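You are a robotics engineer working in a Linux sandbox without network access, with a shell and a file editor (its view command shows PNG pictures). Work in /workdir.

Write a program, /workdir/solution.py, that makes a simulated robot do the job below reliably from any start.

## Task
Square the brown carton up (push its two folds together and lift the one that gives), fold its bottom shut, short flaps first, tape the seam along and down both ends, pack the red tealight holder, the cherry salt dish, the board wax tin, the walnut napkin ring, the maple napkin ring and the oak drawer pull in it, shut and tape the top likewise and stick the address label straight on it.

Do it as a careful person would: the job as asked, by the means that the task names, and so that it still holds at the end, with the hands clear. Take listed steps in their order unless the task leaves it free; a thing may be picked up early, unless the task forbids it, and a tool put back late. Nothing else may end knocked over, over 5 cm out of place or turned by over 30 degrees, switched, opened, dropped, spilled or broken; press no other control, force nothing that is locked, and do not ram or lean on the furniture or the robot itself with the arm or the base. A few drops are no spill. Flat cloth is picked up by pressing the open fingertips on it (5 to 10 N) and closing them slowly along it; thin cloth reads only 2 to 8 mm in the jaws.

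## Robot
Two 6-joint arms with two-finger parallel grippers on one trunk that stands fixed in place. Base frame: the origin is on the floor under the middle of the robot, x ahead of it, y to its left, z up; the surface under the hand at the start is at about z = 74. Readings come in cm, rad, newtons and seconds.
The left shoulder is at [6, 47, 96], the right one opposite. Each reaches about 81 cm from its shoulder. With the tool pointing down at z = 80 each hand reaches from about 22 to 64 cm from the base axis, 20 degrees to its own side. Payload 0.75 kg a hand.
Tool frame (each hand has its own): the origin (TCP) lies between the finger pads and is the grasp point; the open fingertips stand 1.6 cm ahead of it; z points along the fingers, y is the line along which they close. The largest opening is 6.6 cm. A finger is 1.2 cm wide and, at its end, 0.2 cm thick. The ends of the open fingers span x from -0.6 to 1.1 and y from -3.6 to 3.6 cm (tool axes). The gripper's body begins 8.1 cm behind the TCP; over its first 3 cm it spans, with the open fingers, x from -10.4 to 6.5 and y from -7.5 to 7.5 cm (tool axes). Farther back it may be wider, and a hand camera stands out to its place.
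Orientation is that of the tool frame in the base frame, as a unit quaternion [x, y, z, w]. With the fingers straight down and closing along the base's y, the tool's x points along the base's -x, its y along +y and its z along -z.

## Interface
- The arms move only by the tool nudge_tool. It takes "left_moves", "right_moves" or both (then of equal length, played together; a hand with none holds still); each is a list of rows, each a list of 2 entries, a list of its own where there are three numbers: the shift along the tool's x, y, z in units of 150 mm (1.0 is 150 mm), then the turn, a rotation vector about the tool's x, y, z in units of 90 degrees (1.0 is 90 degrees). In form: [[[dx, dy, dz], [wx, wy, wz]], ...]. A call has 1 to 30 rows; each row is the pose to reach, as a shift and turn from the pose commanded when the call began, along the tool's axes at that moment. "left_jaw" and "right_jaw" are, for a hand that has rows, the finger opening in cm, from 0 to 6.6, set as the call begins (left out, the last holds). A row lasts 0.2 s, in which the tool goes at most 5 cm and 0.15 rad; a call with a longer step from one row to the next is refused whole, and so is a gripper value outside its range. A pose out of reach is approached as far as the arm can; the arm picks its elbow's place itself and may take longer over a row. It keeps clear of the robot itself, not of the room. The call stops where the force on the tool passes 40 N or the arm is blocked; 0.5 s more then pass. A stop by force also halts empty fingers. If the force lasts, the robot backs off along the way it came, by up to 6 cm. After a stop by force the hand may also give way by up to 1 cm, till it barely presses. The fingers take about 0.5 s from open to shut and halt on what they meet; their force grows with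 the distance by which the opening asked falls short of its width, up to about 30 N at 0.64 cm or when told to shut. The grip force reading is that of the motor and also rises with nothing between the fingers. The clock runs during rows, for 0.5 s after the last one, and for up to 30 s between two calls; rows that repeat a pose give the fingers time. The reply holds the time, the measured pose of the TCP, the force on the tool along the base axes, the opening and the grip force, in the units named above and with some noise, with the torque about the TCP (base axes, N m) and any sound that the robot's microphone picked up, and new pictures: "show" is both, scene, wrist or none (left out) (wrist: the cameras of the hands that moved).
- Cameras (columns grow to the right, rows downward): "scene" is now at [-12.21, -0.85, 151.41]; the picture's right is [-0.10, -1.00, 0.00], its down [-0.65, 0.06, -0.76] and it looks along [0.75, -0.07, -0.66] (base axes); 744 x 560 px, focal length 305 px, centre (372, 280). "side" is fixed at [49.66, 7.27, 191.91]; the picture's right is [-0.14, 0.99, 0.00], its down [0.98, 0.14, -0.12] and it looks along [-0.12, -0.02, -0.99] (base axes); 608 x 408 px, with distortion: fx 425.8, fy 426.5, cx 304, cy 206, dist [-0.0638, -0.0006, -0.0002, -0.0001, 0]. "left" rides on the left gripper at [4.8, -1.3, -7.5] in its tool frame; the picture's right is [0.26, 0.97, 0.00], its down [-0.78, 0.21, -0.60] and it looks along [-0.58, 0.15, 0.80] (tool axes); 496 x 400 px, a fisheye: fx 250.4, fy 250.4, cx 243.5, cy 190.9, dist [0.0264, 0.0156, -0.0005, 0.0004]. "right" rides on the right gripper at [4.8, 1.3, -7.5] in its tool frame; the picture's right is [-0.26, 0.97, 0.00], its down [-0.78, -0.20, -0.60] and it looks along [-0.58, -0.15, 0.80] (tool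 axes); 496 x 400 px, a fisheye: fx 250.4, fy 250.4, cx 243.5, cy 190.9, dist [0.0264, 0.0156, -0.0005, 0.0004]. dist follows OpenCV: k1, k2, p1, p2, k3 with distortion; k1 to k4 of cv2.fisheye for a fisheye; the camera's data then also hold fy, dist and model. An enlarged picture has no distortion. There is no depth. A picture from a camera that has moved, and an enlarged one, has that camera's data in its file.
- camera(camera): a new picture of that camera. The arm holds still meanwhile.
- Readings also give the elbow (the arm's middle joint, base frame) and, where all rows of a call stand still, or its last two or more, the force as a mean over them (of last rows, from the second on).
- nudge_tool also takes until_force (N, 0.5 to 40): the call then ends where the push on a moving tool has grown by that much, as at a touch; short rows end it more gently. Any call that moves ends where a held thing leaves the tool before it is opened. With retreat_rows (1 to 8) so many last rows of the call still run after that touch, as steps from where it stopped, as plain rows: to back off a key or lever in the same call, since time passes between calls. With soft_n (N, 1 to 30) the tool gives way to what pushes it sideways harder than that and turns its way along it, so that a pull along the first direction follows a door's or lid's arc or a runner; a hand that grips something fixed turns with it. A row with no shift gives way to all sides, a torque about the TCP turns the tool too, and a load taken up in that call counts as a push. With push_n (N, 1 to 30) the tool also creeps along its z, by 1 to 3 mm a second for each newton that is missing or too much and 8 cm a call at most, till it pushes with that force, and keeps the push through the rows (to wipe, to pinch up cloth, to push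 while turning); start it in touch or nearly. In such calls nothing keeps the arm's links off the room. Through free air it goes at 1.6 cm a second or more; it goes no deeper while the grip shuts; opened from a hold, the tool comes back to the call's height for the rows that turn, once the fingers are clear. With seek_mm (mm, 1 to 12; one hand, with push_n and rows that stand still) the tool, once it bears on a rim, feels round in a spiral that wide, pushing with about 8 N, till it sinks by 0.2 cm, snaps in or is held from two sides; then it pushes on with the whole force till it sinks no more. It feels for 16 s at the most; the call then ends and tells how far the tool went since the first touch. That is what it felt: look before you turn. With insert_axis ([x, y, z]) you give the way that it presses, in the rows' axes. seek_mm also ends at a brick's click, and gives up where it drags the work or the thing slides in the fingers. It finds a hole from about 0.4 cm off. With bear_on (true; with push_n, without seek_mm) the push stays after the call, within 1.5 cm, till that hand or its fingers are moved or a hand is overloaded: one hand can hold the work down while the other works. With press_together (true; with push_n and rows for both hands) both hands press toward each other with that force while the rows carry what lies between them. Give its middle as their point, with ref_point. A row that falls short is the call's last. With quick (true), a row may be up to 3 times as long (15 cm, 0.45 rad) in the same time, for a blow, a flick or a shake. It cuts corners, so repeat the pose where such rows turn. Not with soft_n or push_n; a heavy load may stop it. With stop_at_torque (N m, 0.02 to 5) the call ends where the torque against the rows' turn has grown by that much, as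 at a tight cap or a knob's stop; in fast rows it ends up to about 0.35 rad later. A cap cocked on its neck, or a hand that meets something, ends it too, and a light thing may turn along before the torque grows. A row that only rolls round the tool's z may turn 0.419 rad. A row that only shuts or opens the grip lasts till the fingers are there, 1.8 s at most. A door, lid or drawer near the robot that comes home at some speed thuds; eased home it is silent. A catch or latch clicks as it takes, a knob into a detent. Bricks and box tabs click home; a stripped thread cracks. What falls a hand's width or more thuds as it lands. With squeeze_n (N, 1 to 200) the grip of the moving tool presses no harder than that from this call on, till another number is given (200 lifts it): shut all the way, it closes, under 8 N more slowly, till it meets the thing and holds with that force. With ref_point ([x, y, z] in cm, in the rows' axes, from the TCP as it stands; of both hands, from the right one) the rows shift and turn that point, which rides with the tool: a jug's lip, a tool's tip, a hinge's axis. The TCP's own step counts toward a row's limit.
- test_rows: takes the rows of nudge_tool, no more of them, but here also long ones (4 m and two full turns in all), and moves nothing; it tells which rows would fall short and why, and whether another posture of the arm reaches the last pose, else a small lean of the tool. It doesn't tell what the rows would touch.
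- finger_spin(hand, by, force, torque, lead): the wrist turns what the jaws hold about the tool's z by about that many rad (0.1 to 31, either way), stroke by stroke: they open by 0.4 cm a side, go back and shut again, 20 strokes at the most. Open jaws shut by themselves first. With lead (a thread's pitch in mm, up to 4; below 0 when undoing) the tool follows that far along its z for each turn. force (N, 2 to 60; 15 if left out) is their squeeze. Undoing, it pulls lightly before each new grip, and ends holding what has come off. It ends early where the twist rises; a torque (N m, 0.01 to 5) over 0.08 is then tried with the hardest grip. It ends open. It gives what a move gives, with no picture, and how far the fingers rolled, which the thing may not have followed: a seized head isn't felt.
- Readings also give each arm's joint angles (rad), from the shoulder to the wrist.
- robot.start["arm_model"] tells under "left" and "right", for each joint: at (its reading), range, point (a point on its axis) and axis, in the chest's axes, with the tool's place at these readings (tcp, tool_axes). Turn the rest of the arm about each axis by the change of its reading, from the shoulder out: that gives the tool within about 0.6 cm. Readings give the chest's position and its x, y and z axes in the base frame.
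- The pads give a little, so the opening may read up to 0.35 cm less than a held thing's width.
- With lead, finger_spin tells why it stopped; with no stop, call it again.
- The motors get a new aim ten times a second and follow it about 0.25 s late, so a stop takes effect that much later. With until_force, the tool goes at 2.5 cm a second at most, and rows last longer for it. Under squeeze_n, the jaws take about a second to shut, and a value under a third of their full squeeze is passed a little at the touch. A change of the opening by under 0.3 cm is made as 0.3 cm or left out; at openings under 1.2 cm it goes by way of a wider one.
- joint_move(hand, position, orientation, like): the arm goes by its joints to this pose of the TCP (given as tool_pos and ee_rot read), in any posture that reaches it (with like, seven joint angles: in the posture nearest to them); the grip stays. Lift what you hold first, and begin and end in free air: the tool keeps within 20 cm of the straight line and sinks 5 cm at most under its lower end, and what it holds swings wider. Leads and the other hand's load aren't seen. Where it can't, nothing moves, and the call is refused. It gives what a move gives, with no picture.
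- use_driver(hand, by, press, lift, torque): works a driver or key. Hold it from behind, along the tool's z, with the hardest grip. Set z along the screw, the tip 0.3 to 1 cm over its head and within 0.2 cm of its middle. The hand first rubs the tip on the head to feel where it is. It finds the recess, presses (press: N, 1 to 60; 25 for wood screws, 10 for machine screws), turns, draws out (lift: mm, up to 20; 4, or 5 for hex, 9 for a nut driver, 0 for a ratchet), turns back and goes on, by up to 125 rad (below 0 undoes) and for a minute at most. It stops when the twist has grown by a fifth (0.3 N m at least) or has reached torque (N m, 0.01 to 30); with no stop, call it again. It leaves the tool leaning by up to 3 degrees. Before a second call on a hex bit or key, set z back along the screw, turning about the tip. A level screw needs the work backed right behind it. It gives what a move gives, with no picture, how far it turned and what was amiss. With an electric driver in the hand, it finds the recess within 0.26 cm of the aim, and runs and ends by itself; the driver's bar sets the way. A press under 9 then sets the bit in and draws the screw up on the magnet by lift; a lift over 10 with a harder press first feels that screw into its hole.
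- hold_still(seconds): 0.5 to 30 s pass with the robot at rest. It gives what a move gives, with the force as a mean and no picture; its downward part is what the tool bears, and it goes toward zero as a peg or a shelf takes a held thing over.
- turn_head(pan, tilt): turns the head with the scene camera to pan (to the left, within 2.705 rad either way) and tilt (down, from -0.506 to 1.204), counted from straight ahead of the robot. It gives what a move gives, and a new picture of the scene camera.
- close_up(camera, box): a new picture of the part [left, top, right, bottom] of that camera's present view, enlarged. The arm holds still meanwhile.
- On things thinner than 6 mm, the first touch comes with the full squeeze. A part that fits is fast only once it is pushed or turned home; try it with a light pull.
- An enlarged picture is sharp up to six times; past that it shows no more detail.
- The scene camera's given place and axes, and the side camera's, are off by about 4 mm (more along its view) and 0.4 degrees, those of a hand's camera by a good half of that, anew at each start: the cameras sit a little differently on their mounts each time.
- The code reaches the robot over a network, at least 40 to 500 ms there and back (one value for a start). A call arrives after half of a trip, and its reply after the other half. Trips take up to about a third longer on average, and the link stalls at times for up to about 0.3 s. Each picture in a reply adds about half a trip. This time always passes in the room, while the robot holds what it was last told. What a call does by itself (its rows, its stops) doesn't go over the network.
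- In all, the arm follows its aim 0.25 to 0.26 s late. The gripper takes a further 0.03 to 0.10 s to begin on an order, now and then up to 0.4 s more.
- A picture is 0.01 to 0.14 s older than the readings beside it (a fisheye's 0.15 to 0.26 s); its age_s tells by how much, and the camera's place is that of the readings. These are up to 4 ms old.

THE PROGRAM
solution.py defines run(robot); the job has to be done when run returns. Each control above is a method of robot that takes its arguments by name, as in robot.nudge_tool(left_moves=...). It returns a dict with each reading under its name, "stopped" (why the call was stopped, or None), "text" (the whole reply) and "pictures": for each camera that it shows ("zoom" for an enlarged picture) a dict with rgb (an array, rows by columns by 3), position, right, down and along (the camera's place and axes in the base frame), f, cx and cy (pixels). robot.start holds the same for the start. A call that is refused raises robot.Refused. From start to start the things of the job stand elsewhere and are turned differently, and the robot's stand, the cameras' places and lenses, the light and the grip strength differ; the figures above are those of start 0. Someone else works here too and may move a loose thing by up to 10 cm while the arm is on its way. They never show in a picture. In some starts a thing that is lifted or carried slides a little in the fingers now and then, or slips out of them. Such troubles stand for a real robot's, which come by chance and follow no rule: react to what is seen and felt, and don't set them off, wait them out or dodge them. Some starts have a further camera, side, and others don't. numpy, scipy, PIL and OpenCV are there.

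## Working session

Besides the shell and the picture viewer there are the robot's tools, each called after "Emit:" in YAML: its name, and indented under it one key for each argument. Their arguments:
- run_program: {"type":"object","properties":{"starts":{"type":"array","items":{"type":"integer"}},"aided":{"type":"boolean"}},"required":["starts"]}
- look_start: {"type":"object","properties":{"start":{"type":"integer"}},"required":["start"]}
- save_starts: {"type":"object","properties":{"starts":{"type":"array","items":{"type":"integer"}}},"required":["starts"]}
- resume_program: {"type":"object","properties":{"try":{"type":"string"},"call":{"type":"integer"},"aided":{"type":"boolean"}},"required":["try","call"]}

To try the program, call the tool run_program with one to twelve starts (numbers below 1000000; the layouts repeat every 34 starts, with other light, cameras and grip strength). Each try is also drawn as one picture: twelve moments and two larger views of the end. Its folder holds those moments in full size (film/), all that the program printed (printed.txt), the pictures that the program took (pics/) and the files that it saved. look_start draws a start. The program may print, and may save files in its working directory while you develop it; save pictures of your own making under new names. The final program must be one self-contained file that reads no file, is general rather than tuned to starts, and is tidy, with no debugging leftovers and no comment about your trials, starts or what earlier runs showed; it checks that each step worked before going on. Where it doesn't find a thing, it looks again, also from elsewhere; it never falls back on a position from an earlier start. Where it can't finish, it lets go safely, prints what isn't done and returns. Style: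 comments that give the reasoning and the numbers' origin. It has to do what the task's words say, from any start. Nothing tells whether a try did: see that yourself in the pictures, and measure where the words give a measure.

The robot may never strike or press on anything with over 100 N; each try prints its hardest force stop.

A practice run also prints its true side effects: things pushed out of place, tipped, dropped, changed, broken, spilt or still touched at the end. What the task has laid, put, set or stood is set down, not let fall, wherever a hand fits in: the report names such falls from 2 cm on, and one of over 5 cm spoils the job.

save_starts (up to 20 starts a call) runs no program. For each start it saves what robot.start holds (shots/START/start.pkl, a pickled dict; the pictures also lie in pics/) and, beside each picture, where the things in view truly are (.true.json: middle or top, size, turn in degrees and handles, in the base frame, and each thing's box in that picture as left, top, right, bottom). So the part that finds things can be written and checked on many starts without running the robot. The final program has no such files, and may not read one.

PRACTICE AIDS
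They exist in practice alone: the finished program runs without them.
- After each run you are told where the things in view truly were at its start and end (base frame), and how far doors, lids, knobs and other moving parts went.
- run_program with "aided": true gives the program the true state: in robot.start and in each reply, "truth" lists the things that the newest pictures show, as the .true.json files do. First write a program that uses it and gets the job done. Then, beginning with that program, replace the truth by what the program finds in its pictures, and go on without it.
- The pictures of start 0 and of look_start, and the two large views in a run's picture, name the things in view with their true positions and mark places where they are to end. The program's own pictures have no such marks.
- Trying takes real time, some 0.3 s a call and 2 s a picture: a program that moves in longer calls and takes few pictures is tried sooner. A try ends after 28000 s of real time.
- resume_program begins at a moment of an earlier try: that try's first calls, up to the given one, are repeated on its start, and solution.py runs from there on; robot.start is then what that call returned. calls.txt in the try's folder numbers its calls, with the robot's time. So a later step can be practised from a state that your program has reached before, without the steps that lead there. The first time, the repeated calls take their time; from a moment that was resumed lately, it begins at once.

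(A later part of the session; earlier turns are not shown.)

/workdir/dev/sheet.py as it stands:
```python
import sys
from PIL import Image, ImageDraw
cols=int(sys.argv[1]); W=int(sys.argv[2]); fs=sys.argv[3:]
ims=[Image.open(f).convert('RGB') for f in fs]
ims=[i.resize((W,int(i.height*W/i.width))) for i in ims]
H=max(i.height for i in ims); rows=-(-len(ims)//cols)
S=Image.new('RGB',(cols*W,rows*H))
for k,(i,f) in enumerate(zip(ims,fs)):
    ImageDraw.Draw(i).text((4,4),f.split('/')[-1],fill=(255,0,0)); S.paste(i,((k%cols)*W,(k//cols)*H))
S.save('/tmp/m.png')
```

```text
truly, parts that move: brown carton back bottom flap turns from 90 (shut) to 0 (open) degrees: 0 at the start, -5.6 to 90.5 on the way, 90.3 at the end; brown carton back wall turns from 90 (shut) to 0 (open) degrees: 178 at the start, 45 to 178 on the way, 92.4 at the end; brown carton front bottom flap turns from 90 (shut) to 0 (open) degrees: 0 at the start, -4.8 to 90.4 on the way, 90.2 at the end; brown carton left bottom flap turns from 90 (shut) to 0 (open) degrees: 0 at the start, 0 to 147.8 on the way, 90.5 at the end; brown carton back top flap turns from 90 (shut) to 0 (open) degrees: 0 at the start, 0 to 0.3 on the way, 0.3 at the end; brown carton left wall turns from 90 (shut) to 0 (open) degrees: 2 at the start, 2 to 135 on the way, 87.6 at the end; brown carton left top flap turns from 90 (shut) to 0 (open) degrees: 0 at the start, 0 to 0 on the way, 0 at the end; brown carton front top flap turns from 90 (shut) to 0 (open) degrees: 0 at the start, 0 to 1.2 on the way, 0.6 at the end
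The carton is packed, taped and labelled.
The tape gun has left the fingers before it was laid down.

start 7: the program ran to its end; ended at 611 s after 241 calls; force stops 0; side effects: none; picture: runs/109_start7/film.png
truly, at the start (base frame, cm): red tealight holder middle [58.1, 25.1, 76.9], turned 170.0 degrees; brown carton inside top [41.4, 5.4, 82.3], turned -92.0 degrees; cherry salt dish middle [52.5, 43.8, 76.7], turned 170.0 degrees; board wax tin middle [49.4, 26.7, 76.3], turned 170.0 degrees; walnut napkin ring middle [61.2, 42.2, 76.7], turned 170.0 degrees; maple napkin ring middle [51.0, 35.2, 76.7], turned 170.0 degrees; oak drawer pull middle [59.6, 33.7, 76.9], turned 170.0 degrees; address label middle [47.3, -46.3, 81.5], turned -95.0 degrees; brown carton back bottom flap middle [36.3, -10.5, 75.1], turned to 0.0 degrees (shut 90.0, open 0.0); brown carton front bottom flap middle [36.8, 5.5, 74.2], turned to 0.0 degrees (shut 90.0, open 0.0); brown carton left bottom flap middle [37.2, 8.5, 74.8], turned to 0.0 degrees (shut 90.0, open 0.0); brown carton back wall middle [45.5, -10.8, 75.1], turned to 178.0 degrees (shut 90.0, open 0.0); brown carton left wall middle [46.0, 8.2, 74.8], turned to 2.0 degrees (shut 90.0, open 0.0); order board middle [55.3, 34.4, 74.6], turned 170.0 degrees; brown carton left top flap middle [54.7, 8.0, 74.8], turned to 0.0 degrees (shut 90.0, open 0.0); brown carton back top flap middle [54.6, -11.0, 75.1], turned to 0.0 degrees (shut 90.0, open 0.0)
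truly, at the end (base frame, cm): brown carton middle [27.1, -6.1, 87.1], turned -30.0 degrees; red tealight holder middle [58.1, 25.1, 76.9], turned 170.0 degrees; brown carton inside top [31.2, 1.0, 91.6], turned -30.0 degrees; cherry salt dish middle [52.5, 43.8, 76.7], turned 170.0 degrees; board wax tin middle [49.4, 26.7, 76.3], turned 170.0 degrees; walnut napkin ring middle [61.2, 42.2, 76.7], turned 170.0 degrees; maple napkin ring middle [51.0, 35.2, 76.7], turned 170.0 degrees; oak drawer pull middle [59.6, 33.7, 76.9], turned 170.0 degrees; address label middle [47.3, -46.3, 81.5], turned -95.0 degrees; label feeder middle [50.5, -46.6, 77.7], turned -95.0 degrees; brown carton left wall middle [21.7, 6.4, 87.1], turned to 87.6 degrees (shut 90.0, open 0.0); brown carton back wall middle [35.8, 7.8, 87.1], turned to 92.4 degrees (shut 90.0, open 0.0); brown carton left bottom flap middle [25.2, 4.3, 91.7], turned to 91.7 degrees (shut 90.0, open 0.0); brown carton back bottom flap middle [33.8, 4.3, 92.2], turned to 90.4 degrees (shut 90.0, open 0.0); order board middle [55.3, 34.4, 74.6], turned 170.0 degrees; brown carton front bottom flap middle [29.1, -2.5, 92.2], turned to 90.2 degrees (shut 90.0, open 0.0)
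truly, parts that move: brown carton back bottom flap turns from 90 (shut) to 0 (open) degrees: 0 at the start, -6 to 90.7 on the way, 90.4 at the end; brown carton front bottom flap turns from 90 (shut) to 0 (open) degrees: 0 at the start, -2 to 90.7 on the way, 90.2 at the end; brown carton left bottom flap turns from 90 (shut) to 0 (open) degrees: 0 at the start, 0 to 150.8 on the way, 91.7 at the end; brown carton back wall turns from 90 (shut) to 0 (open) degrees: 178 at the start, 45 to 178 on the way, 92.4 at the end; brown carton left wall turns from 90 (shut) to 0 (open) degrees: 2 at the start, 2 to 135 on the way, 87.6 at the end; brown carton left top flap turns from 90 (shut) to 0 (open) degrees: 0 at the start, 0 to 0 on the way, 0 at the end; brown carton back top flap turns from 90 (shut) to 0 (open) degrees: 0 at the start, 0 to 1.2 on the way, 0.7 at the end; brown carton front top flap turns from 90 (shut) to 0 (open) degrees: 0 at the start, 0 to 1.1 on the way, 0.7 at the end
The carton is packed, taped and labelled.
The tape gun has left the fingers before it was laid down.

start 9: the program ran to its end; ended at 503 s after 212 calls; force stops 0; side effects: none; picture: runs/109_start9/film.png
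truly, at the start (base frame, cm): brown carton middle [42.8, 8.9, 74.2], turned -101.0 degrees; red tealight holder middle [50.5, 34.1, 76.9], turned 100.0 degrees; brown carton inside top [38.4, 9.8, 82.3], turned -101.0 degrees; cherry salt dish middle [66.1, 45.8, 76.7], turned 100.0 degrees; board wax tin middle [48.9, 42.8, 76.3], turned 100.0 degrees; walnut napkin ring middle [67.6, 37.1, 76.7], turned 100.0 degrees; maple napkin ring middle [57.5, 44.3, 76.7], turned 100.0 degrees; oak drawer pull middle [59.0, 35.6, 76.9], turned 100.0 degrees; address label middle [57.6, -47.2, 81.5], turned -80.0 degrees; brown carton back bottom flap middle [30.7, -5.0, 75.1], turned to 0.0 degrees (shut 90.0, open 0.0); brown carton back wall middle [39.6, -6.8, 75.1], turned to 178.0 degrees (shut 90.0, open 0.0); brown carton front bottom flap middle [33.8, 10.7, 74.2], turned to 0.0 degrees (shut 90.0, open 0.0); brown carton left bottom flap middle [34.8, 13.6, 74.8], turned to 0.0 degrees (shut 90.0, open 0.0); brown carton left wall middle [43.4, 11.9, 74.8], turned to 2.0 degrees (shut 90.0, open 0.0); brown carton back top flap middle [48.6, -8.6, 75.1], turned to 0.0 degrees (shut 90.0, open 0.0); brown carton front top flap middle [51.8, 7.1, 74.2], turned to 0.0 degrees (shut 90.0, open 0.0)
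truly, at the end (base frame, cm): brown carton middle [30.2, -7.2, 87.1], turned -36.0 degrees; red tealight holder middle [50.5, 34.1, 76.9], turned 100.0 degrees; brown carton inside top [35.0, -0.5, 91.6], turned -36.0 degrees; cherry salt dish middle [66.1, 45.8, 76.7], turned 100.0 degrees; board wax tin middle [48.9, 42.8, 76.3], turned 100.0 degrees; walnut napkin ring middle [67.6, 37.1, 76.7], turned 100.0 degrees; maple napkin ring middle [57.5, 44.3, 76.7], turned 100.0 degrees; oak drawer pull middle [59.0, 35.6, 76.9], turned 100.0 degrees; address label middle [57.6, -47.2, 81.5], turned -80.0 degrees; brown carton left wall middle [26.2, 5.8, 87.1], turned to 87.6 degrees (shut 90.0, open 0.0); brown carton front bottom flap middle [32.6, -3.9, 92.2], turned to 90.2 degrees (shut 90.0, open 0.0); brown carton left bottom flap middle [29.4, 3.3, 91.7], turned to 91.1 degrees (shut 90.0, open 0.0); red tape gun middle [52.0, -22.4, 76.9], turned -70.0 degrees; brown carton right bottom flap middle [41.2, -4.8, 91.5], turned to 95.2 degrees (shut 90.0, open 0.0); order board middle [58.3, 39.9, 74.6], turned 100.0 degrees; brown carton back wall middle [40.3, 5.7, 87.1], turned to 92.4 degrees (shut 90.0, open 0.0)
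truly, parts that move: brown carton back bottom flap turns from 90 (shut) to 0 (open) degrees: 0 at the start, -6.3 to 90.4 on the way, 90.4 at the end; brown carton back wall turns from 90 (shut) to 0 (open) degrees: 178 at the start, 45 to 178 on the way, 92.4 at the end; brown carton front bottom flap turns from 90 (shut) to 0 (open) degrees: 0 at the start, -6.4 to 90.4 on the way, 90.2 at the end; brown carton left bottom flap turns from 90 (shut) to 0 (open) degrees: 0 at the start, 0 to 149.7 on the way, 91.1 at the end; brown carton left wall turns from 90 (shut) to 0 (open) degrees: 2 at the start, 2 to 135 on the way, 87.6 at the end; brown carton back top flap turns from 90 (shut) to 0 (open) degrees: 0 at the start, 0 to 0.7 on the way, 0.7 at the end; brown carton front top flap turns from 90 (shut) to 0 (open) degrees: 0 at the start, 0 to 1.3 on the way, 0.7 at the end; brown carton left top flap turns from 90 (shut) to 0 (open) degrees: 0 at the start, 0 to 0 on the way, 0 at the end
The carton is packed, taped and labelled.

start 20: the program ran to its end; ended at 1147 s after 398 calls; force stops 0; side effects: none; picture: runs/109_start20/film.png
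truly, at the start (base frame, cm): brown carton middle [44.9, -8.3, 74.2], turned -101.0 degrees; red tealight holder middle [43.9, 26.4, 76.9], turned 71.0 degrees; brown carton inside top [40.6, -7.5, 82.3], turned -101.0 degrees; cherry salt dish middle [63.2, 29.2, 76.7], turned 71.0 degrees; board wax tin middle [46.7, 34.7, 76.3], turned 71.0 degrees; walnut napkin ring middle [60.4, 20.8, 76.7], turned 71.0 degrees; maple napkin ring middle [55.0, 31.9, 76.7], turned 71.0 degrees; oak drawer pull middle [52.1, 23.6, 76.9], turned 71.0 degrees; address label middle [50.9, -58.1, 81.5], turned -119.0 degrees; brown carton left bottom flap middle [36.9, -3.7, 74.8], turned to 0.0 degrees (shut 90.0, open 0.0); brown carton front bottom flap middle [36.0, -6.6, 74.2], turned to 0.0 degrees (shut 90.0, open 0.0); brown carton left wall middle [45.5, -5.3, 74.8], turned to 2.0 degrees (shut 90.0, open 0.0); brown carton back bottom flap middle [33.0, -22.3, 75.1], turned to 0.0 degrees (shut 90.0, open 0.0); brown carton back wall middle [41.9, -24.0, 75.1], turned to 178.0 degrees (shut 90.0, open 0.0); brown carton left top flap middle [54.1, -7.0, 74.8], turned to 0.0 degrees (shut 90.0, open 0.0); brown carton front top flap middle [53.9, -10.0, 74.2], turned to 0.0 degrees (shut 90.0, open 0.0)
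truly, at the end (base frame, cm): brown carton middle [32.7, -8.7, 87.1], turned -28.0 degrees; red tealight holder middle [43.9, 26.4, 76.9], turned 71.0 degrees; brown carton inside top [36.5, -1.5, 91.6], turned -28.0 degrees; cherry salt dish middle [63.2, 29.2, 76.7], turned 71.0 degrees; board wax tin middle [46.7, 34.7, 76.3], turned 71.0 degrees; walnut napkin ring middle [60.4, 20.8, 76.7], turned 71.0 degrees; maple napkin ring middle [55.0, 31.9, 76.7], turned 71.0 degrees; oak drawer pull middle [52.1, 23.6, 76.9], turned 71.0 degrees; address label middle [50.9, -58.1, 81.5], turned -119.0 degrees; brown carton front bottom flap middle [34.6, -5.1, 92.2], turned to 90.2 degrees (shut 90.0, open 0.0); label feeder middle [53.8, -59.7, 77.7], turned -119.0 degrees; brown carton left wall middle [27.0, 3.6, 87.1], turned to 87.6 degrees (shut 90.0, open 0.0); order board middle [53.6, 27.8, 74.6], turned 71.0 degrees; brown carton left bottom flap middle [30.5, 1.6, 91.8], turned to 90.4 degrees (shut 90.0, open 0.0); brown carton front top flap middle [32.7, -8.7, 78.0], turned to 0.7 degrees (shut 90.0, open 0.0)
truly, parts that move: brown carton left bottom flap turns from 90 (shut) to 0 (open) degrees: 0 at the start, 0 to 148.9 on the way, 90.4 at the end; brown carton front bottom flap turns from 90 (shut) to 0 (open) degrees: 0 at the start, -3.6 to 90.7 on the way, 90.2 at the end; brown carton left wall turns from 90 (shut) to 0 (open) degrees: 2 at the start, 2 to 135 on the way, 87.6 at the end; brown carton back bottom flap turns from 90 (shut) to 0 (open) degrees: 0 at the start, -6.3 to 90.7 on the way, 90.3 at the end; brown carton back wall turns from 90 (shut) to 0 (open) degrees: 178 at the start, 45 to 178 on the way, 92.4 at the end; brown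 carton left top flap turns from 90 (shut) to 0 (open) degrees: 0 at the start, 0 to 0 on the way, -0 at the end; brown carton front top flap turns from 90 (shut) to 0 (open) degrees: 0 at the start, 0 to 1.3 on the way, 0.7 at the end; brown carton back top flap turns from 90 (shut) to 0 (open) degrees: 0 at the start, 0 to 0.1 on the way, 0.1 at the end
The carton is packed, taped and labelled.
The tape gun has left the fingers before it was laid down.
The tape gun has left the fingers before it was laid down.

start 27: the program ran to its end; ended at 590 s after 243 calls; force stops 0; side effects: none; picture: runs/109_start27/film.png
truly, at the start (base frame, cm): brown carton middle [37.0, 18.4, 74.2], turned -89.0 degrees; red tealight holder middle [51.9, 47.2, 76.9], turned -100.0 degrees; brown carton inside top [32.6, 18.3, 82.3], turned -89.0 degrees; cherry salt dish middle [33.2, 41.6, 76.7], turned -100.0 degrees; board wax tin middle [50.4, 38.6, 76.3], turned -100.0 degrees; walnut napkin ring middle [34.8, 50.3, 76.7], turned -100.0 degrees; maple napkin ring middle [41.8, 40.1, 76.7], turned -100.0 degrees; oak drawer pull middle [43.4, 48.7, 76.9], turned -100.0 degrees; address label middle [49.7, -41.0, 81.5], turned -90.0 degrees; brown carton back bottom flap middle [28.3, 2.2, 75.1], turned to 0.0 degrees (shut 90.0, open 0.0); brown carton back wall middle [37.4, 2.4, 75.1], turned to 178.0 degrees (shut 90.0, open 0.0); brown carton back top flap middle [46.5, 2.6, 75.1], turned to 0.0 degrees (shut 90.0, open 0.0); brown carton front bottom flap middle [27.9, 18.2, 74.2], turned to 0.0 degrees (shut 90.0, open 0.0); brown carton left bottom flap middle [28.2, 21.2, 74.8], turned to 0.0 degrees (shut 90.0, open 0.0); brown carton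 left wall middle [37.0, 21.4, 74.8], turned to 2.0 degrees (shut 90.0, open 0.0); brown carton front top flap middle [46.2, 18.6, 74.2], turned to 0.0 degrees (shut 90.0, open 0.0)
truly, at the end (base frame, cm): brown carton middle [27.9, -5.6, 87.1], turned -22.0 degrees; red tealight holder middle [51.9, 47.2, 76.9], turned -100.0 degrees; brown carton inside top [30.9, 2.0, 91.6], turned -22.0 degrees; cherry salt dish middle [33.2, 41.6, 76.7], turned -100.0 degrees; board wax tin middle [50.4, 38.6, 76.3], turned -100.0 degrees; walnut napkin ring middle [34.8, 50.3, 76.7], turned -100.0 degrees; maple napkin ring middle [41.8, 40.1, 76.7], turned -100.0 degrees; oak drawer pull middle [43.4, 48.7, 76.9], turned -100.0 degrees; address label middle [49.7, -41.0, 81.5], turned -90.0 degrees; order board middle [42.6, 44.4, 74.6], turned -100.0 degrees; label feeder middle [53.0, -41.0, 77.7], turned -90.0 degrees; brown carton back wall middle [34.5, 9.4, 87.1], turned to 92.4 degrees (shut 90.0, open 0.0); brown carton back bottom flap middle [33.0, 5.6, 92.2], turned to 90.4 degrees (shut 90.0, open 0.0); brown carton left bottom flap middle [24.6, 4.3, 91.8], turned to 90.9 degrees (shut 90.0, open 0.0); brown carton left wall middle [20.8, 6.0, 87.1], turned to 87.6 degrees (shut 90.0, open 0.0); brown carton front bottom flap middle [29.4, -1.8, 92.2], turned to 90.2 degrees (shut 90.0, open 0.0)
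truly, parts that move: brown carton back bottom flap turns from 90 (shut) to 0 (open) degrees: 0 at the start, -5.5 to 90.4 on the way, 90.4 at the end; brown carton back wall turns from 90 (shut) to 0 (open) degrees: 178 at the start, 45 to 178 on the way, 92.4 at the end; brown carton back top flap turns from 90 (shut) to 0 (open) degrees: 0 at the start, 0 to 0.5 on the way, 0.5 at the end; brown carton front bottom flap turns from 90 (shut) to 0 (open) degrees: 0 at the start, -3.2 to 90.3 on the way, 90.2 at the end; brown carton left bottom flap turns from 90 (shut) to 0 (open) degrees: 0 at the start, 0 to 148.8 on the way, 90.9 at the end; brown carton left wall turns from 90 (shut) to 0 (open) degrees: 2 at the start, 2 to 135 on the way, 87.6 at the end; brown carton front top flap turns from 90 (shut) to 0 (open) degrees: 0 at the start, 0 to 1.3 on the way, 0.8 at the end; brown carton left top flap turns from 90 (shut) to 0 (open) degrees: 0 at the start, 0 to 0 on the way, 0 at the end
The carton is packed, taped and labelled.
The tape gun has left the fingers before it was laid down.

start 32: the program ran to its end; ended at 761 s after 287 calls; force stops 0; side effects: none; picture: runs/109_start32/film.png
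truly, at the start (base frame, cm): brown carton middle [46.2, 12.3, 74.2], turned -99.0 degrees; red tealight holder middle [55.2, 43.6, 76.9], turned -84.0 degrees; brown carton inside top [41.8, 13.0, 82.3], turned -99.0 degrees; cherry salt dish middle [38.7, 33.2, 76.7], turned -84.0 degrees; board wax tin middle [56.0, 34.9, 76.3], turned -84.0 degrees; walnut napkin ring middle [37.9, 41.9, 76.7], turned -84.0 degrees; maple napkin ring middle [47.4, 34.0, 76.7], turned -84.0 degrees; oak drawer pull middle [46.5, 42.8, 76.9], turned -84.0 degrees; address label middle [47.8, -43.0, 81.5], turned -89.0 degrees; brown carton back bottom flap middle [34.6, -2.0, 75.1], turned to 0.0 degrees (shut 90.0, open 0.0); order board middle [47.0, 38.4, 74.6], turned -84.0 degrees; brown carton front bottom flap middle [37.2, 13.7, 74.2], turned to 0.0 degrees (shut 90.0, open 0.0); brown carton back wall middle [43.6, -3.5, 75.1], turned to 178.0 degrees (shut 90.0, open 0.0); brown carton left bottom flap middle [38.0, 16.6, 74.8], turned to 0.0 degrees (shut 90.0, open 0.0); brown carton left wall middle [46.7, 15.2, 74.8], turned to 2.0 degrees (shut 90.0, open 0.0); brown carton back top flap middle [52.6, -5.0, 75.1], turned to 0.0 degrees (shut 90.0, open 0.0)
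truly, at the end (base frame, cm): brown carton middle [29.2, -7.3, 87.1], turned -27.0 degrees; red tealight holder middle [55.2, 43.6, 76.9], turned -84.0 degrees; brown carton inside top [32.9, 0.0, 91.6], turned -27.0 degrees; cherry salt dish middle [38.7, 33.2, 76.7], turned -84.0 degrees; board wax tin middle [56.0, 34.9, 76.3], turned -84.0 degrees; walnut napkin ring middle [37.9, 41.9, 76.7], turned -84.0 degrees; maple napkin ring middle [47.4, 34.0, 76.7], turned -84.0 degrees; oak drawer pull middle [46.5, 42.8, 76.9], turned -84.0 degrees; address label middle [47.8, -43.0, 81.5], turned -89.0 degrees; order board middle [47.0, 38.4, 74.6], turned -84.0 degrees; label feeder middle [51.1, -42.9, 77.7], turned -89.0 degrees; brown carton back wall middle [37.1, 7.0, 87.1], turned to 92.4 degrees (shut 90.0, open 0.0); brown carton left wall middle [23.2, 4.9, 87.1], turned to 87.6 degrees (shut 90.0, open 0.0); brown carton left bottom flap middle [26.7, 2.9, 91.7], turned to 91.4 degrees (shut 90.0, open 0.0); brown carton front bottom flap middle [31.0, -3.7, 92.2], turned to 90.2 degrees (shut 90.0, open 0.0); brown carton back bottom flap middle [35.3, 3.4, 92.2], turned to 90.4 degrees (shut 90.0, open 0.0)
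truly, parts that move: brown carton back bottom flap turns from 90 (shut) to 0 (open) degrees: 0 at the start, -5.4 to 90.5 on the way, 90.4 at the end; brown carton front bottom flap turns from 90 (shut) to 0 (open) degrees: 0 at the start, -3.5 to 90.4 on the way, 90.2 at the end; brown carton back wall turns from 90 (shut) to 0 (open) degrees: 178 at the start, 45 to 178 on the way, 92.4 at the end; brown carton left bottom flap turns from 90 (shut) to 0 (open) degrees: 0 at the start, 0 to 150.3 on the way, 91.4 at the end; brown carton left wall turns from 90 (shut) to 0 (open) degrees: 2 at the start, 2 to 135 on the way, 87.6 at the end; brown carton back top flap turns from 90 (shut) to 0 (open) degrees: 0 at the start, 0 to 0.4 on the way, 0.4 at the end; brown carton left top flap turns from 90 (shut) to 0 (open) degrees: 0 at the start, 0 to 0 on the way, 0 at the end; brown carton front top flap turns from 90 (shut) to 0 (open) degrees: 0 at the start, 0 to 1.3 on the way, 0.8 at the end
The carton is packed, taped and labelled.
The tape gun has left the fingers before it was laid down.
```

```bash
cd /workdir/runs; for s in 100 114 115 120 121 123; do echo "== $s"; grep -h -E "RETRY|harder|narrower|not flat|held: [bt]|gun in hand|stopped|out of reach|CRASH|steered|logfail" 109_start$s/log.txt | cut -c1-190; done
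```

```text
== 100
  [135] held: b l92 r96 f90 b90 | lag 0.0,0.1,0.0 -0.2,-0.2,-0.0 C 36.0,-1.4,13.1 y-28 t90 w90
  gun in hand [-0.4  7.2  0.2 -0.2] 0.69
  [335] held: t l90 r90 f90 b90 | lag -0.1,-0.0,0.1 -0.2,-0.1,-0.1 C 35.8,-1.4,5.2 y-30 t90 w90
  gun in hand [-0.9  7.1  0.2  0. ] 0.58
== 114
  [137] held: b l93 r96 f90 b90 | lag 0.1,0.1,0.1 -0.1,-0.3,-0.0 C 36.3,-1.1,13.1 y-31 t90 w90
  gun in hand [-1.6 16.   0.6  0.3] 0.44
RETRY [154] the tape gun doesn't sit right in the fingers ['g', 'seal', 'run', 'lay_strip', 'measure_gun']
  [174] held: b l93 r97 f90 b90 | lag 0.1,0.1,0.1 -0.2,-0.2,0.0 C 36.4,-0.8,13.1 y-31 t90 w90
  gun in hand [ 0.3 12.8  0.7  0.2] 0.63
  [374] held: t l90 r90 f90 b90 | lag -0.0,-0.0,0.2 -0.1,0.1,-0.2 C 36.0,-1.3,5.2 y-32 t90 w90
  gun in hand [-0.5 13.1  0.5  0.2] 0.57
== 115
  [128] held: b l91 r95 f90 b90 | lag -0.0,0.0,0.0 -0.3,-0.1,-0.1 C 35.5,-1.5,13.1 y-32 t90 w89
  gun in hand [-2.9  5.2 -0.1 -0.1] 0.36
RETRY [145] the tape gun doesn't sit right in the fingers ['g', 'seal', 'run', 'lay_strip', 'measure_gun']
  [166] held: b l91 r95 f90 b90 | lag 0.0,-0.0,0.1 -0.2,-0.2,-0.0 C 35.5,-1.3,13.1 y-32 t90 w88
  gun in hand [0.  5.1 0.5 0.3] 0.77
  [368] held: t l90 r90 f90 b90 | lag -0.0,-0.1,0.1 -0.3,-0.1,0.1 C 35.9,-1.0,5.2 y-31 t90 w89
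  gun in hand [-0.2  0.1  0.2  0. ] 0.62
== 120
  [143] held: b l93 r97 f90 b90 | lag -0.1,0.1,0.1 -0.2,0.0,-0.2 C 36.5,-1.1,13.1 y-26 t90 w90
  gun in hand [-0.2  4.8  0.5 -0. ] 0.68
  [334] held: t l90 r90 f90 b90 | lag -0.0,0.0,0.1 -0.2,-0.2,-0.1 C 35.8,-1.0,5.2 y-31 t90 w90
  gun in hand [-0.2  4.7  0.7  0.2] 0.62
== 121
  [122] held: b l93 r94 f90 b90 | lag 0.1,0.1,0.1 -0.2,0.0,0.0 C 35.9,-1.2,13.1 y-31 t90 w91
  gun in hand [ 0.6  4.4 -0.   0.5] 0.63
  [172] right hand out of reach, approached as far as the arm can: row 15 (row 15: the arm can't take that pose from this posture; short by 0.5 cm and 0.035 rad)
RETRY [172] a hand fell short of its way ['g', 'turn_over', 'fly', 'go', 'move']
  [329] held: t l90 r90 f90 b90 | lag 0.0,-0.1,0.1 -0.1,-0.1,-0.0 C 35.7,-1.1,5.2 y-34 t90 w90
  gun in hand [-0.2  3.6  0.2  0.1] 0.66
== 123
  [136] held: b l92 r96 f90 b90 | lag 0.1,-0.1,0.0 -0.0,-0.2,0.0 C 35.5,-1.9,13.1 y-31 t90 w90
  gun in hand [-0.2  8.4  0.2  0.1] 0.64
  [326] held: t l90 r90 f90 b90 | lag -0.0,-0.1,0.1 -0.3,0.1,-0.2 C 35.3,-1.3,5.2 y-29 t90 w90
  gun in hand [-0.5  6.1 -0.3 -0.2] 0.62
```

```bash
cd /workdir/runs; for s in 2 7 9 20 27 32; do echo "== $s"; grep -h -E "RETRY|DROP|LOST|BACK|takes it|tow |cornered|stopped|CRASH|steered|logfail" 109_start$s/log.txt | sed -E 's/l lag [^|]*\| r lag [^|]*\|//' | cut -c1-200; done
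```

```text
== 2
  [135] cornered:  C 35.6,-1.3,13.1 y-31 t90 w90
  [136] steered to [ 38.5  -4.  -45. ]:  C 38.8,-3.7,13.1 y-41 t90 w88
  [141] cornered:  C 38.9,-3.7,13.1 y-41 t90 w88
  [142] steered to [ 36.5  -2.  -31. ]:  C 37.1,-2.2,13.1 y-33 t90 w88
  [203] cornered:  C 37.0,-1.8,13.1 y-32 t90 w88
  [204] steered to [ 40.5  -1.  -21. ]:  C 40.5,-1.0,13.1 y-21 t90 w88
  [209] cornered:  C 40.6,-0.8,13.1 y-20 t90 w88
  [210] steered to [ 36.5  -2.  -31. ]:  C 37.0,-1.8,13.1 y-28 t90 w88
DROP 0.49
RETRY gun slipped 225
  [232] takes it as [ 50.4 -18.2  -0.9] [ 0.4 -0.9  0. ] view True | true [54.3, -21.1, 78.9] [63.6, -21.3, 77.2] 179.0 90 C 36.7,-1.7,13.1 y-29 t90 w88
  [238] takes it as [ 52.6 -12.5 337.9] [ 0.4 -0.9  0. ] view False | true [55.4, -16.4, 78.9] [64.0, -20.0, 77.2] 157.0 90 C 36.2,-1.3,13.1 y-30 t90 w88
  [250] takes it as [ 56.3  -8.1 320. ] [ 0.4 -0.9  0. ] view False | true [57.7, -12.5, 78.9] [64.4, -19.0, 77.2] 136.0 90 C 36.0,-1.2,13.1 y-29 t90 w88
  [262] takes it as [62.7 -4.  89.2] [0. 0. 1.] view False | true [63.7, -7.6, 76.9] [65.4, -16.9, 76.9] 90.0 0 C 36.0,-1.2,13.1 y-29 t90 w88
  [275] takes it as [62.6 -4.  89.5] [0. 0. 1.] view False | true [63.7, -7.6, 76.9] [65.4, -16.9, 76.9] 90.0 0 C 36.0,-1.2,13.1 y-29 t90 w88
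RETRY [275] the fallen tape gun is out of reach ['slide_home', 'recover']
  [288] takes it as [62.7 -4.  89.5] [0. 0. 1.] view False | true [63.7, -7.6, 76.9] [65.4, -16.9, 76.9] 90.0 0 C 36.0,-1.2,13.1 y-29 t90 w88
RETRY [288] the fallen tape gun is out of reach ['slide_home', 'recover']
LOST 288
== 7
  [127] cornered:  C 35.5,-1.5,13.1 y-30 t90 w89
  [128] steered to [ 38.5  -4.  -45. ]:  C 38.5,-4.1,13.1 y-41 t90 w88
  [133] cornered:  C 38.5,-4.2,13.1 y-41 t90 w88
  [134] steered to [ 36.5  -2.  -31. ]:  C 36.8,-2.8,13.1 y-33 t90 w88
  [195] cornered:  C 36.4,-2.5,13.1 y-33 t90 w88
  [196] steered to [ 40.5  -1.  -21. ]:  C 36.4,-2.5,13.1 y-33 t90 w88
  [201] cornered:  C 40.0,-1.4,13.1 y-22 t90 w88
  [202] steered to [ 36.5  -2.  -31. ]:  C 36.6,-2.2,13.1 y-29 t90 w88
DROP 2.88
RETRY gun slipped 217
  [224] takes it as [ 70.2 -10.9 109.4] [0. 0. 1.] view True | true [55.7, -12.8, 109.7] [53.6, -12.4, 119.0] 40.0 94 C 31.4,0.9,13.1 y-30 t90 w88
  [231] takes it as [ 70.1 -10.8 109.8] [0. 0. 1.] view True | true [55.7, -12.8, 109.7] [53.6, -12.4, 119.0] 40.0 94 C 31.4,0.9,13.1 y-30 t90 w88
RETRY [231] the fallen tape gun is out of reach ['slide_home', 'recover']
  [238] takes it as [ 70.1 -10.8 109.8] [0. 0. 1.] view True | true [55.7, -12.8, 109.7] [53.6, -12.4, 119.0] 40.0 94 C 31.4,0.9,13.1 y-30 t90 w88
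RETRY [238] the fallen tape gun is out of reach ['slide_home', 'recover']
LOST 238
== 9
  [121] cornered:  C 35.5,-0.9,13.1 y-30 t90 w88
  [122] steered to [ 38.5  -4.  -45. ]:  C 38.5,-3.6,13.1 y-42 t90 w88
  [127] cornered:  C 38.6,-3.7,13.1 y-42 t90 w88
  [128] steered to [ 36.5  -2.  -31. ]:  C 37.0,-2.2,13.1 y-32 t90 w88
  [189] cornered:  C 36.9,-1.8,13.1 y-32 t90 w88
  [190] steered to [ 40.5  -1.  -21. ]:  C 40.2,-0.9,13.1 y-21 t90 w88
  [195] cornered:  C 40.2,-0.9,13.1 y-21 t90 w88
  [196] steered to [ 36.5  -2.  -31. ]:  C 36.9,-1.7,13.1 y-30 t90 w88
  [208] stopped: stopped in row 5 (right hand): the held thing left the tool; the commanded pose is now the measured one
RETRY [208] stopped in row 5 (right hand): the held thing left the tool; the commanded pose is now the measured one ['lift_gun', 'go', 'move', 'move', 'halt']
== 20
  [129] cornered:  C 35.6,-1.6,13.1 y-31 t90 w91
  [130] steered to [ 38.5  -4.  -45. ]:  C 38.7,-3.9,13.1 y-41 t90 w88
  [135] cornered:  C 38.7,-4.0,13.1 y-41 t90 w88
  [136] steered to [ 36.5  -2.  -31. ]:  C 37.0,-2.5,13.1 y-33 t90 w88
  [196] cornered:  C 37.0,-2.5,13.1 y-33 t90 w88
  [197] steered to [ 40.5  -1.  -21. ]:  C 40.3,-1.3,13.1 y-21 t90 w88
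  [202] cornered:  C 40.4,-1.3,13.1 y-21 t90 w88
  [203] steered to [ 36.5  -2.  -31. ]:  C 37.0,-2.1,13.1 y-29 t90 w88
DROP 0.76
RETRY gun slipped 218
  [225] takes it as [ 62.5 -27.6  90.8] [0. 0. 1.] view True | true [63.4, -31.4, 76.9] [65.3, -40.7, 76.9] 91.0 0 C 36.5,-1.5,13.1 y-28 t90 w88
BACK 238 C 36.5,-1.5,13.1 y-28 t90 w88
DROP 0.6
RETRY gun slipped 257
  [264] takes it as [ 58.6 -28.7 325.2] [ 0.4 -0.9  0. ] view True | true [59.9, -33.5, 78.9] [67.5, -38.9, 77.2] 144.0 90 C 36.5,-1.5,13.1 y-28 t90 w88
  [270] takes it as [ 63.5 -24.8 308.4] [ 0.4 -0.9  0. ] view True | true [63.5, -29.7, 78.9] [69.2, -37.1, 77.2] 127.0 90 C 36.5,-1.5,13.1 y-28 t90 w88
  [276] takes it as [ 69.1 -22.6 288.1] [ 0.4 -0.9  0. ] view True | true [67.5, -27.2, 78.9] [70.3, -36.1, 77.2] 107.0 90 C 36.5,-1.5,13.1 y-28 t90 w88
  [282] takes it as [ 60.9 -24.7 312.1] [ 0.4 -0.9  0. ] view True | true [61.2, -29.6, 78.9] [67.4, -36.6, 77.2] 131.0 90 C 36.5,-1.5,13.1 y-28 t90 w88
  [288] takes it as [ 66.2 -22.  295.5] [ 0.4 -0.9  0. ] view True | true [65.2, -26.7, 78.9] [69.0, -35.3, 77.2] 114.0 90 C 36.5,-1.5,13.1 y-28 t90 w88
  [294] takes it as [ 58.8 -24.8 318.4] [ 0.4 -0.9  0. ] view True | true [59.6, -29.6, 78.9] [66.5, -35.9, 77.2] 138.0 90 C 36.5,-1.5,13.1 y-28 t90 w88
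  [300] takes it as [ 64.1 -21.3 301.9] [ 0.4 -0.9  0. ] view True | true [63.5, -26.2, 78.9] [68.3, -34.2, 77.2] 121.0 90 C 36.5,-1.5,13.1 y-28 t90 w88
  [310] takes it as [ 57.1 -25.  324.8] [ 0.4 -0.9  0. ] view True | true [58.5, -29.7, 78.9] [66.1, -35.2, 77.2] 144.0 90 C 36.5,-1.5,13.1 y-28 t90 w88
  [316] takes it as [ 61.9 -20.8 309.4] [ 0.4 -0.9  0. ] view True | true [62.0, -25.9, 78.9] [67.8, -33.2, 77.2] 128.0 90 C 36.5,-1.5,13.1 y-28 t90 w88
  [322] takes it as [ 67.4 -18.4 291. ] [ 0.4 -0.9  0. ] view True | true [66.0, -23.1, 78.9] [69.2, -31.9, 77.2] 110.0 90 C 36.5,-1.5,13.1 y-28 t90 w88
  [328] takes it as [ 59.3 -20.7 315.5] [ 0.4 -0.9  0. ] view True | true [59.9, -25.7, 78.9] [66.4, -32.4, 77.2] 134.0 90 C 36.5,-1.5,13.1 y-28 t90 w88
  [334] takes it as [ 64.5 -17.7 298.5] [ 0.4 -0.9  0. ] view False | true [63.7, -22.6, 78.9] [67.9, -30.9, 77.2] 117.0 90 C 36.5,-1.5,13.1 y-28 t90 w88
  [340] takes it as [ 57.1 -21.  320.9] [ 0.4 -0.9  0. ] view True | true [58.1, -25.8, 78.9] [65.3, -31.8, 77.2] 140.0 90 C 36.5,-1.5,13.1 y-28 t90 w88
  [346] takes it as [ 62.2 -17.4 304.2] [ 0.4 -0.9  0. ] view False | true [61.9, -22.3, 78.9] [67.0, -30.1, 77.2] 123.0 90 C 36.5,-1.5,13.1 y-28 t90 w88
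RETRY [349] the fallen tape gun won't lie on its plate ['slide_home', 'recover']
  [356] takes it as [ 55.3 -21.2 327.8] [ 0.4 -0.9  0. ] view True | true [57.0, -25.9, 78.9] [64.8, -31.1, 77.2] 146.0 90 C 36.5,-1.5,13.1 y-28 t90 w88
  [362] takes it as [ 60.1 -17.  310.2] [ 0.4 -0.9  0. ] view False | true [60.3, -21.9, 78.9] [66.2, -29.2, 77.2] 129.0 90 C 36.5,-1.5,13.1 y-28 t90 w88
  [368] takes it as [ 63.4 -15.3 300.1] [ 0.4 -0.9  0. ] view False | true [62.7, -20.2, 78.9] [67.1, -28.4, 77.2] 119.0 90 C 36.5,-1.5,13.1 y-28 t90 w88
  [374] takes it as [ 55.9 -18.8 323. ] [ 0.4 -0.9  0. ] view False | true [57.2, -23.6, 78.9] [64.5, -29.4, 77.2] 142.0 90 C 36.5,-1.5,13.1 y-28 t90 w88
  [380] takes it as [ 60.9 -15.1 306.2] [ 0.4 -0.9  0. ] view False | true [60.7, -20.1, 78.9] [66.0, -27.8, 77.2] 125.0 90 C 36.5,-1.5,13.1 y-28 t90 w88
  [386] takes it as [ 64.5 -13.5 295.1] [ 0.4 -0.9  0. ] view False | true [63.4, -18.3, 78.9] [67.1, -26.9, 77.2] 114.0 90 C 36.5,-1.5,13.1 y-28 t90 w88
  [392] takes it as [ 56.6 -16.6 319. ] [ 0.4 -0.9  0. ] view False | true [57.5, -21.4, 78.9] [64.5, -27.6, 77.2] 138.0 90 C 36.5,-1.5,13.1 y-28 t90 w88
RETRY [395] the fallen tape gun won't lie on its plate ['slide_home', 'recover']
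LOST 395
== 27
  [129] cornered:  C 35.3,-1.1,13.1 y-34 t90 w89
  [130] steered to [ 38.5  -4.  -45. ]:  C 38.7,-3.6,13.1 y-42 t90 w88
  [135] cornered:  C 38.7,-3.6,13.1 y-42 t90 w88
  [136] steered to [ 36.5  -2.  -31. ]:  C 36.9,-2.0,13.1 y-33 t90 w88
  [197] cornered:  C 36.9,-1.9,13.1 y-33 t90 w88
  [198] steered to [ 40.5  -1.  -21. ]:  C 40.4,-0.9,13.1 y-21 t90 w88
  [203] cornered:  C 40.5,-1.0,13.1 y-20 t90 w88
  [204] steered to [ 36.5  -2.  -31. ]:  C 37.0,-1.6,13.1 y-29 t90 w88
DROP 4.77
RETRY gun slipped 219
  [226] takes it as [ 62.2 -27.7 172.1] [ 0.  0. -1.] view True | true [65.3, -28.6, 76.8] [74.4, -31.5, 76.1] 173.0 174 C 31.2,1.9,13.1 y-22 t90 w88
  [233] takes it as [ 62.4 -28.5 171.1] [ 0.  0. -1.] view True | true [65.3, -28.6, 76.8] [74.4, -31.5, 76.1] 173.0 174 C 31.2,1.9,13.1 y-22 t90 w88
RETRY [233] the fallen tape gun is out of reach ['slide_home', 'recover']
  [240] takes it as [ 62.5 -28.7 170.6] [ 0.  0. -1.] view True | true [65.3, -28.6, 76.8] [74.4, -31.5, 76.1] 173.0 174 C 31.2,1.9,13.1 y-22 t90 w88
RETRY [240] the fallen tape gun is out of reach ['slide_home', 'recover']
LOST 240
== 32
  [127] cornered:  C 35.2,-0.9,13.1 y-30 t90 w88
  [128] steered to [ 38.5  -4.  -45. ]:  C 38.6,-4.2,13.1 y-43 t90 w88
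  [133] cornered:  C 38.6,-4.3,13.1 y-43 t90 w88
  [134] steered to [ 36.5  -2.  -31. ]:  C 37.0,-2.5,13.1 y-33 t90 w88
  [195] cornered:  C 37.0,-2.3,13.1 y-33 t90 w88
  [196] steered to [ 40.5  -1.  -21. ]:  C 40.5,-1.4,13.1 y-21 t90 w88
  [201] cornered:  C 40.5,-1.3,13.1 y-21 t90 w88
  [202] steered to [ 36.5  -2.  -31. ]:  C 36.9,-2.1,13.1 y-30 t90 w88
DROP 3.11
RETRY gun slipped 224
  [231] takes it as [ 71.2 -26.  174.2] [ 0.  0. -1.] view True | true [55.4, -12.9, 109.5] [53.8, -11.9, 118.9] -20.0 90 C 33.1,-0.1,13.1 y-27 t90 w88
  tow [ -4  -4 -75] 180 [-13.9   0.5]
  [240] takes it as [ 69.8 -26.4 116.9] [ 0.  0. -1.] view True | true [70.2, -30.4, 76.7] [73.1, -39.5, 76.1] 118.0 176 C 33.1,-0.1,13.1 y-27 t90 w88
  tow [  0   0 -30] 0 [0.4 0.5]
  [249] takes it as [ 71.2 -26.4  88.2] [ 0.  0. -1.] view True | true [69.7, -30.4, 76.7] [68.1, -39.7, 76.1] 91.0 176 C 33.1,-0.1,13.1 y-27 t90 w88
  [254] stopped: stopped in row 13 (right hand): the arm was blocked; the commanded pose is now the measured one
  [255] stopped: stopped in row 2 (right hand): the force on the tool changed by as much as was asked; the commanded pose now lies on the row's line, as far along as the tool go
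  [263] takes it as [ 61.8 -20.7 246.1] [0. 0. 1.] view True | true [62.3, -17.5, 76.9] [64.6, -8.3, 76.9] -115.0 0 C 33.1,-0.1,13.1 y-27 t90 w88
  tow [ -8  -4 -15] 180 [0.5 0.5]
  [267] stopped: stopped in row 9 (right hand): the held thing left the tool; the commanded pose is now the measured one
RETRY [269] stopped in row 9 (right hand): the held thing left the tool; the commanded pose is now the measured one ['slide_home', 'recover', 'tow', 'drag', 'go']
  [277] takes it as [ 60.9 -21.  242. ] [0. 0. 1.] view True | true [61.6, -17.8, 76.9] [64.7, -8.8, 76.9] -119.0 0 C 33.1,-0.1,13.1 y-27 t90 w88
  tow [ -8  -4 -15] 180 [0.5 0.5]
  [281] stopped: stopped in row 13 (right hand): the held thing left the tool; the commanded pose is now the measured one
RETRY [283] stopped in row 13 (right hand): the held thing left the tool; the commanded pose is now the measured one ['slide_home', 'recover', 'tow', 'drag', 'go']
LOST 283
```

```bash
cd /workdir/runs; for d in 084_* 087_* 091_* 092_* 093_* 104_* 109_start9 109_start1??; do [ -f $d/log.txt ] || continue; if grep -q "left the tool" $d/log.txt; then echo "== $d"; grep -h -B1 -m2 "stopped.*left the tool" $d/log.txt | cut -c1-110; grep -h -m1 "RETRY.*left the tool" $d/log.txt | sed 's/.*measured one//' | cut -c1-100; fi; done; for d in 105_* 108_*; do grep -l "tape gun has left" $d/printed.txt; done; grep -h "left the tool" 108_start123/printed.txt
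```

```text
== 084_start12
  [149] stands: roller 43.4,-25.0,-8.4 rigid 43.9,-29.4,-8.9 p68 lean 18 lag 0.1,-0.0,0.3 w 2.17  f90 b90 C 35
  [150] stopped: stopped in row 7 (right hand): the held thing left the tool; the commanded pose is now the me
== 084_start13
  [256] walnut napkin ring: l lag -0.2,0.1,-0.1 w 4.49 | C 36.3,-0.4,5.2 y-29 t90 w90
  [257] stopped: stopped in row 5 (left hand): the held thing left the tool; the commanded pose is now the mea
RETRY [257] stopped in row 5 (left hand): the held thing left the tool; the commanded pose is now the measured
 ['g', 'pack', 'go', 'move', 'move']
== 084_start19
  [127] gun gripped: r lag -0.0,0.0,0.0 w 2.16 | C 35.3,-1.7,13.1 y-29 t90 w91
  [128] stopped: stopped in row 8 (right hand): the held thing left the tool; the commanded pose is now the me
--
  [159] stands: roller 44.0,-21.6,-8.9 rigid 44.6,-22.2,-8.9 p67 lean 9 lag 0.1,0.1,0.2 w 2.16  f90 b90 C 35.5
  [160] stopped: stopped in row 13 (right hand): the held thing left the tool; the commanded pose is now the m
== 084_start25
  [354] away: roller -13.6,-19.4,7.6 rigid -11.1,-20.1,8.1 p76 lean 5 lag 0.2,-0.0,-0.0 w 2.34  f90 b90 C 36.6
  [358] stopped: stopped in row 16 (right hand): the held thing left the tool; the commanded pose is now the m
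== 087_start20
  [297] red tealight holder: l lag -0.1,0.1,-0.1 w 5.12 | C 36.0,-0.8,5.3 y-29 t90 w90
  [298] stopped: stopped in row 5 (left hand): the held thing left the tool; the commanded pose is now the mea
RETRY [298] stopped in row 5 (left hand): the held thing left the tool; the commanded pose is now the measured
 ['g', 'pack', 'go', 'move', 'move']
== 087_start32
  [147] (14.1, -5, 94, 0, 0): roller 13.8,-0.3,-5.2 rigid 13.6,-0.0,-5.4 p94 lean -0 lag -0.1,-0.1,-0.5 w 2.18
  [148] stopped: stopped in row 4 (right hand): the held thing left the tool; the commanded pose is now the me
--
  spot tape gun 12.0 [ 42.   -8.5 264.6] 0.00
RETRY [159] stopped in row 4 (right hand): the held thing left the tool; the commanded pose is now the measure
 ['g', 'seal', 'run', 'lay_strip', 'roll']
== 091_start14
  [251] board wax tin: l lag -0.1,-0.0,0.1 w 5.34 | C 35.8,-0.4,5.2 y-29 t90 w89
  [252] stopped: stopped in row 5 (left hand): the held thing left the tool; the commanded pose is now the mea
RETRY [252] stopped in row 5 (left hand): the held thing left the tool; the commanded pose is now the measured
 ['g', 'pack', 'go', 'move', 'move']
== 091_start25
  [329] gun gripped: r lag 0.0,0.2,0.0 w 2.19 | C 37.0,0.9,5.2 y-31 t90 w89
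  [330] stopped: stopped in row 21 (right hand): the held thing left the tool; the commanded pose is now the m
--
  spot tape gun 3.0 [ 47.8 -29.3 343.8] 0.86
RETRY [349] stopped in row 21 (right hand): the held thing left the tool; the commanded pose is now the measur
 ['g', 'seal', 'run', 'lift_gun', 'go']
== 092_start1
  [230] cherry salt dish: l lag -0.0,0.2,-0.0 w 5.35 | C 36.5,-1.0,5.2 y-29 t90 w91
  [231] stopped: stopped in row 5 (left hand): the held thing left the tool; the commanded pose is now the mea
RETRY [231] stopped in row 5 (left hand): the held thing left the tool; the commanded pose is now the measured
 ['g', 'pack', 'go', 'move', 'move']
== 093_start37
  [261] board wax tin: l lag 0.0,0.1,0.0 w 5.36 | C 35.6,-0.1,5.2 y-29 t90 w91
  [262] stopped: stopped in row 7 (left hand): the held thing left the tool; the commanded pose is now the mea
RETRY [262] stopped in row 7 (left hand): the held thing left the tool; the commanded pose is now the measured
 ['g', 'pack', 'go', 'move', 'move']
== 093_start53
  [129] gun gripped: r lag 0.1,0.0,0.2 w 2.16 | C 35.7,-0.6,13.1 y-28 t90 w88
  [130] stopped: stopped in row 21 (right hand): the held thing left the tool; the commanded pose is now the m
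--
  spot tape gun 3.0 [ 53.5 -36.7 356. ] 0.85
RETRY [154] stopped in row 21 (right hand): the held thing left the tool; the commanded pose is now the measur
 ['g', 'seal', 'run', 'lift_gun', 'go']
== 093_start56
  last look red tealight holder 0.57
  [227] stopped: stopped in row 1 (left hand): the held thing left the tool; the commanded pose is now the mea
RETRY [227] stopped in row 1 (left hand): the held thing left the tool; the commanded pose is now the measured
 ['g', 'pack', '<genexpr>', 'pick', 'jaws']
== 104_start57
  [373] beside: roller 17.5,-16.1,-6.1 rigid 18.4,-16.8,-5.5 p50 lean 5 lag -0.1,0.0,-0.1 w 2.21 M 0.35 H -3.0
  [374] stopped: stopped in row 7 (right hand): the held thing left the tool; the commanded pose is now the me
== 109_start9
  [207] stands: roller 39.4,-16.2,-13.4 rigid 40.1,-16.8,-13.2 p48 lean 7 lag 0.0,0.1,0.1 w 2.18 M 0.15 H -3.1
  [208] stopped: stopped in row 5 (right hand): the held thing left the tool; the commanded pose is now the me
RETRY [208] stopped in row 5 (right hand): the held thing left the tool; the commanded pose is now the measure
 ['lift_gun', 'go', 'move', 'move', 'halt']
108_start115/printed.txt
108_start123/printed.txt
Trouble with shutting and taping its bottom: stopped in row 8 (right hand): the held thing left the tool; the commanded pose is now the measured one.
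```

```bash
cd /workdir/runs; grep -h -A60 "^DROP" 109_start32/log.txt | grep -v "^  fallen\|seen" | cut -c1-170 | sed -n 3,32p; cd 109_start32; python3 ../../dev/sheet.py 4 470 $(ls pics/*zoom.png | tail -12)
```

```text
  [231] takes it as [ 71.2 -26.  174.2] [ 0.  0. -1.] view True | true [55.4, -12.9, 109.5] [53.8, -11.9, 118.9] -20.0 90 C 33.1,-0.1,13.1 y-27 t90 w88
  tow [ -4  -4 -75] 180 [-13.9   0.5]
  [234] gun gripped: r lag -0.1,-0.1,0.1 w 2.41 | C 33.1,-0.1,13.1 y-27 t90 w88
  [240] takes it as [ 69.8 -26.4 116.9] [ 0.  0. -1.] view True | true [70.2, -30.4, 76.7] [73.1, -39.5, 76.1] 118.0 176 C 33.1,-0.1,13.1 y-27 t90 w88
  tow [  0   0 -30] 0 [0.4 0.5]
  [243] gun gripped: r lag 0.1,-0.1,-0.0 w 2.24 | C 32.9,-0.0,13.1 y-27 t90 w88
  [249] takes it as [ 71.2 -26.4  88.2] [ 0.  0. -1.] view True | true [69.7, -30.4, 76.7] [68.1, -39.7, 76.1] 91.0 176 C 33.1,-0.1,13.1 y-27 t90 w88
  [252] gun gripped: r lag -0.0,-0.1,0.5 w 2.28 | C 33.1,-0.1,13.1 y-27 t90 w88
  [253] hangs {'name': 'red tape gun', 'centre': [74.9, -25.8, 94.1], 'size': [30.7, 12.5, 5.8], 'yaw': 23.0, 'tilt': 100, 'foot_top_z': [77.3, 110.9], 'handles': [[69.7,
  [254] stopped: stopped in row 13 (right hand): the arm was blocked; the commanded pose is now the measured one
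  [255] stopped: stopped in row 2 (right hand): the force on the tool changed by as much as was asked; the commanded pose now lies on the row's line, as far along as the 
  [263] takes it as [ 61.8 -20.7 246.1] [0. 0. 1.] view True | true [62.3, -17.5, 76.9] [64.6, -8.3, 76.9] -115.0 0 C 33.1,-0.1,13.1 y-27 t90 w88
  tow [ -8  -4 -15] 180 [0.5 0.5]
  [266] gun gripped: r lag -0.1,-0.1,0.1 w 2.41 | C 32.9,-0.0,13.1 y-27 t90 w88
  [267] stopped: stopped in row 9 (right hand): the held thing left the tool; the commanded pose is now the measured one
RETRY [269] stopped in row 9 (right hand): the held thing left the tool; the commanded pose is now the measured one ['slide_home', 'recover', 'tow', 'drag', 'go']
[269] x | l tip=25.3,44.0,102.6 e=0.0,0.0,-0.0 F=-0,0,0 w=6.56 | r tip=45.3,-28.9,90.2 e=0.3,0.1,0.9 F=-0,-0,-3 w=5.0
C 32.9,-0.0,13.1 y-27 t90 w88 b lnan r96 f90 b90
  [277] takes it as [ 60.9 -21.  242. ] [0. 0. 1.] view True | true [61.6, -17.8, 76.9] [64.7, -8.8, 76.9] -119.0 0 C 33.1,-0.1,13.1 y-27 t90 w88
  tow [ -8  -4 -15] 180 [0.5 0.5]
  [280] gun gripped: r lag -0.1,-0.1,-0.1 w 2.41 | C 32.9,-0.0,13.1 y-27 t90 w88
  [281] stopped: stopped in row 13 (right hand): the held thing left the tool; the commanded pose is now the measured one
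RETRY [283] stopped in row 13 (right hand): the held thing left the tool; the commanded pose is now the measured one ['slide_home', 'recover', 'tow', 'drag', 'go']
[283] x | l tip=24.7,43.9,102.2 e=-0.0,-0.0,0.0 F=0,1,-1 w=6.56 | r tip=41.4,-28.5,90.1 e=0.2,0.1,0.8 F=1,-0,-3 w=4.96
C 32.9,-0.0,13.1 y-27 t90 w88 b lnan r96 f90 b90
LOST 283
```

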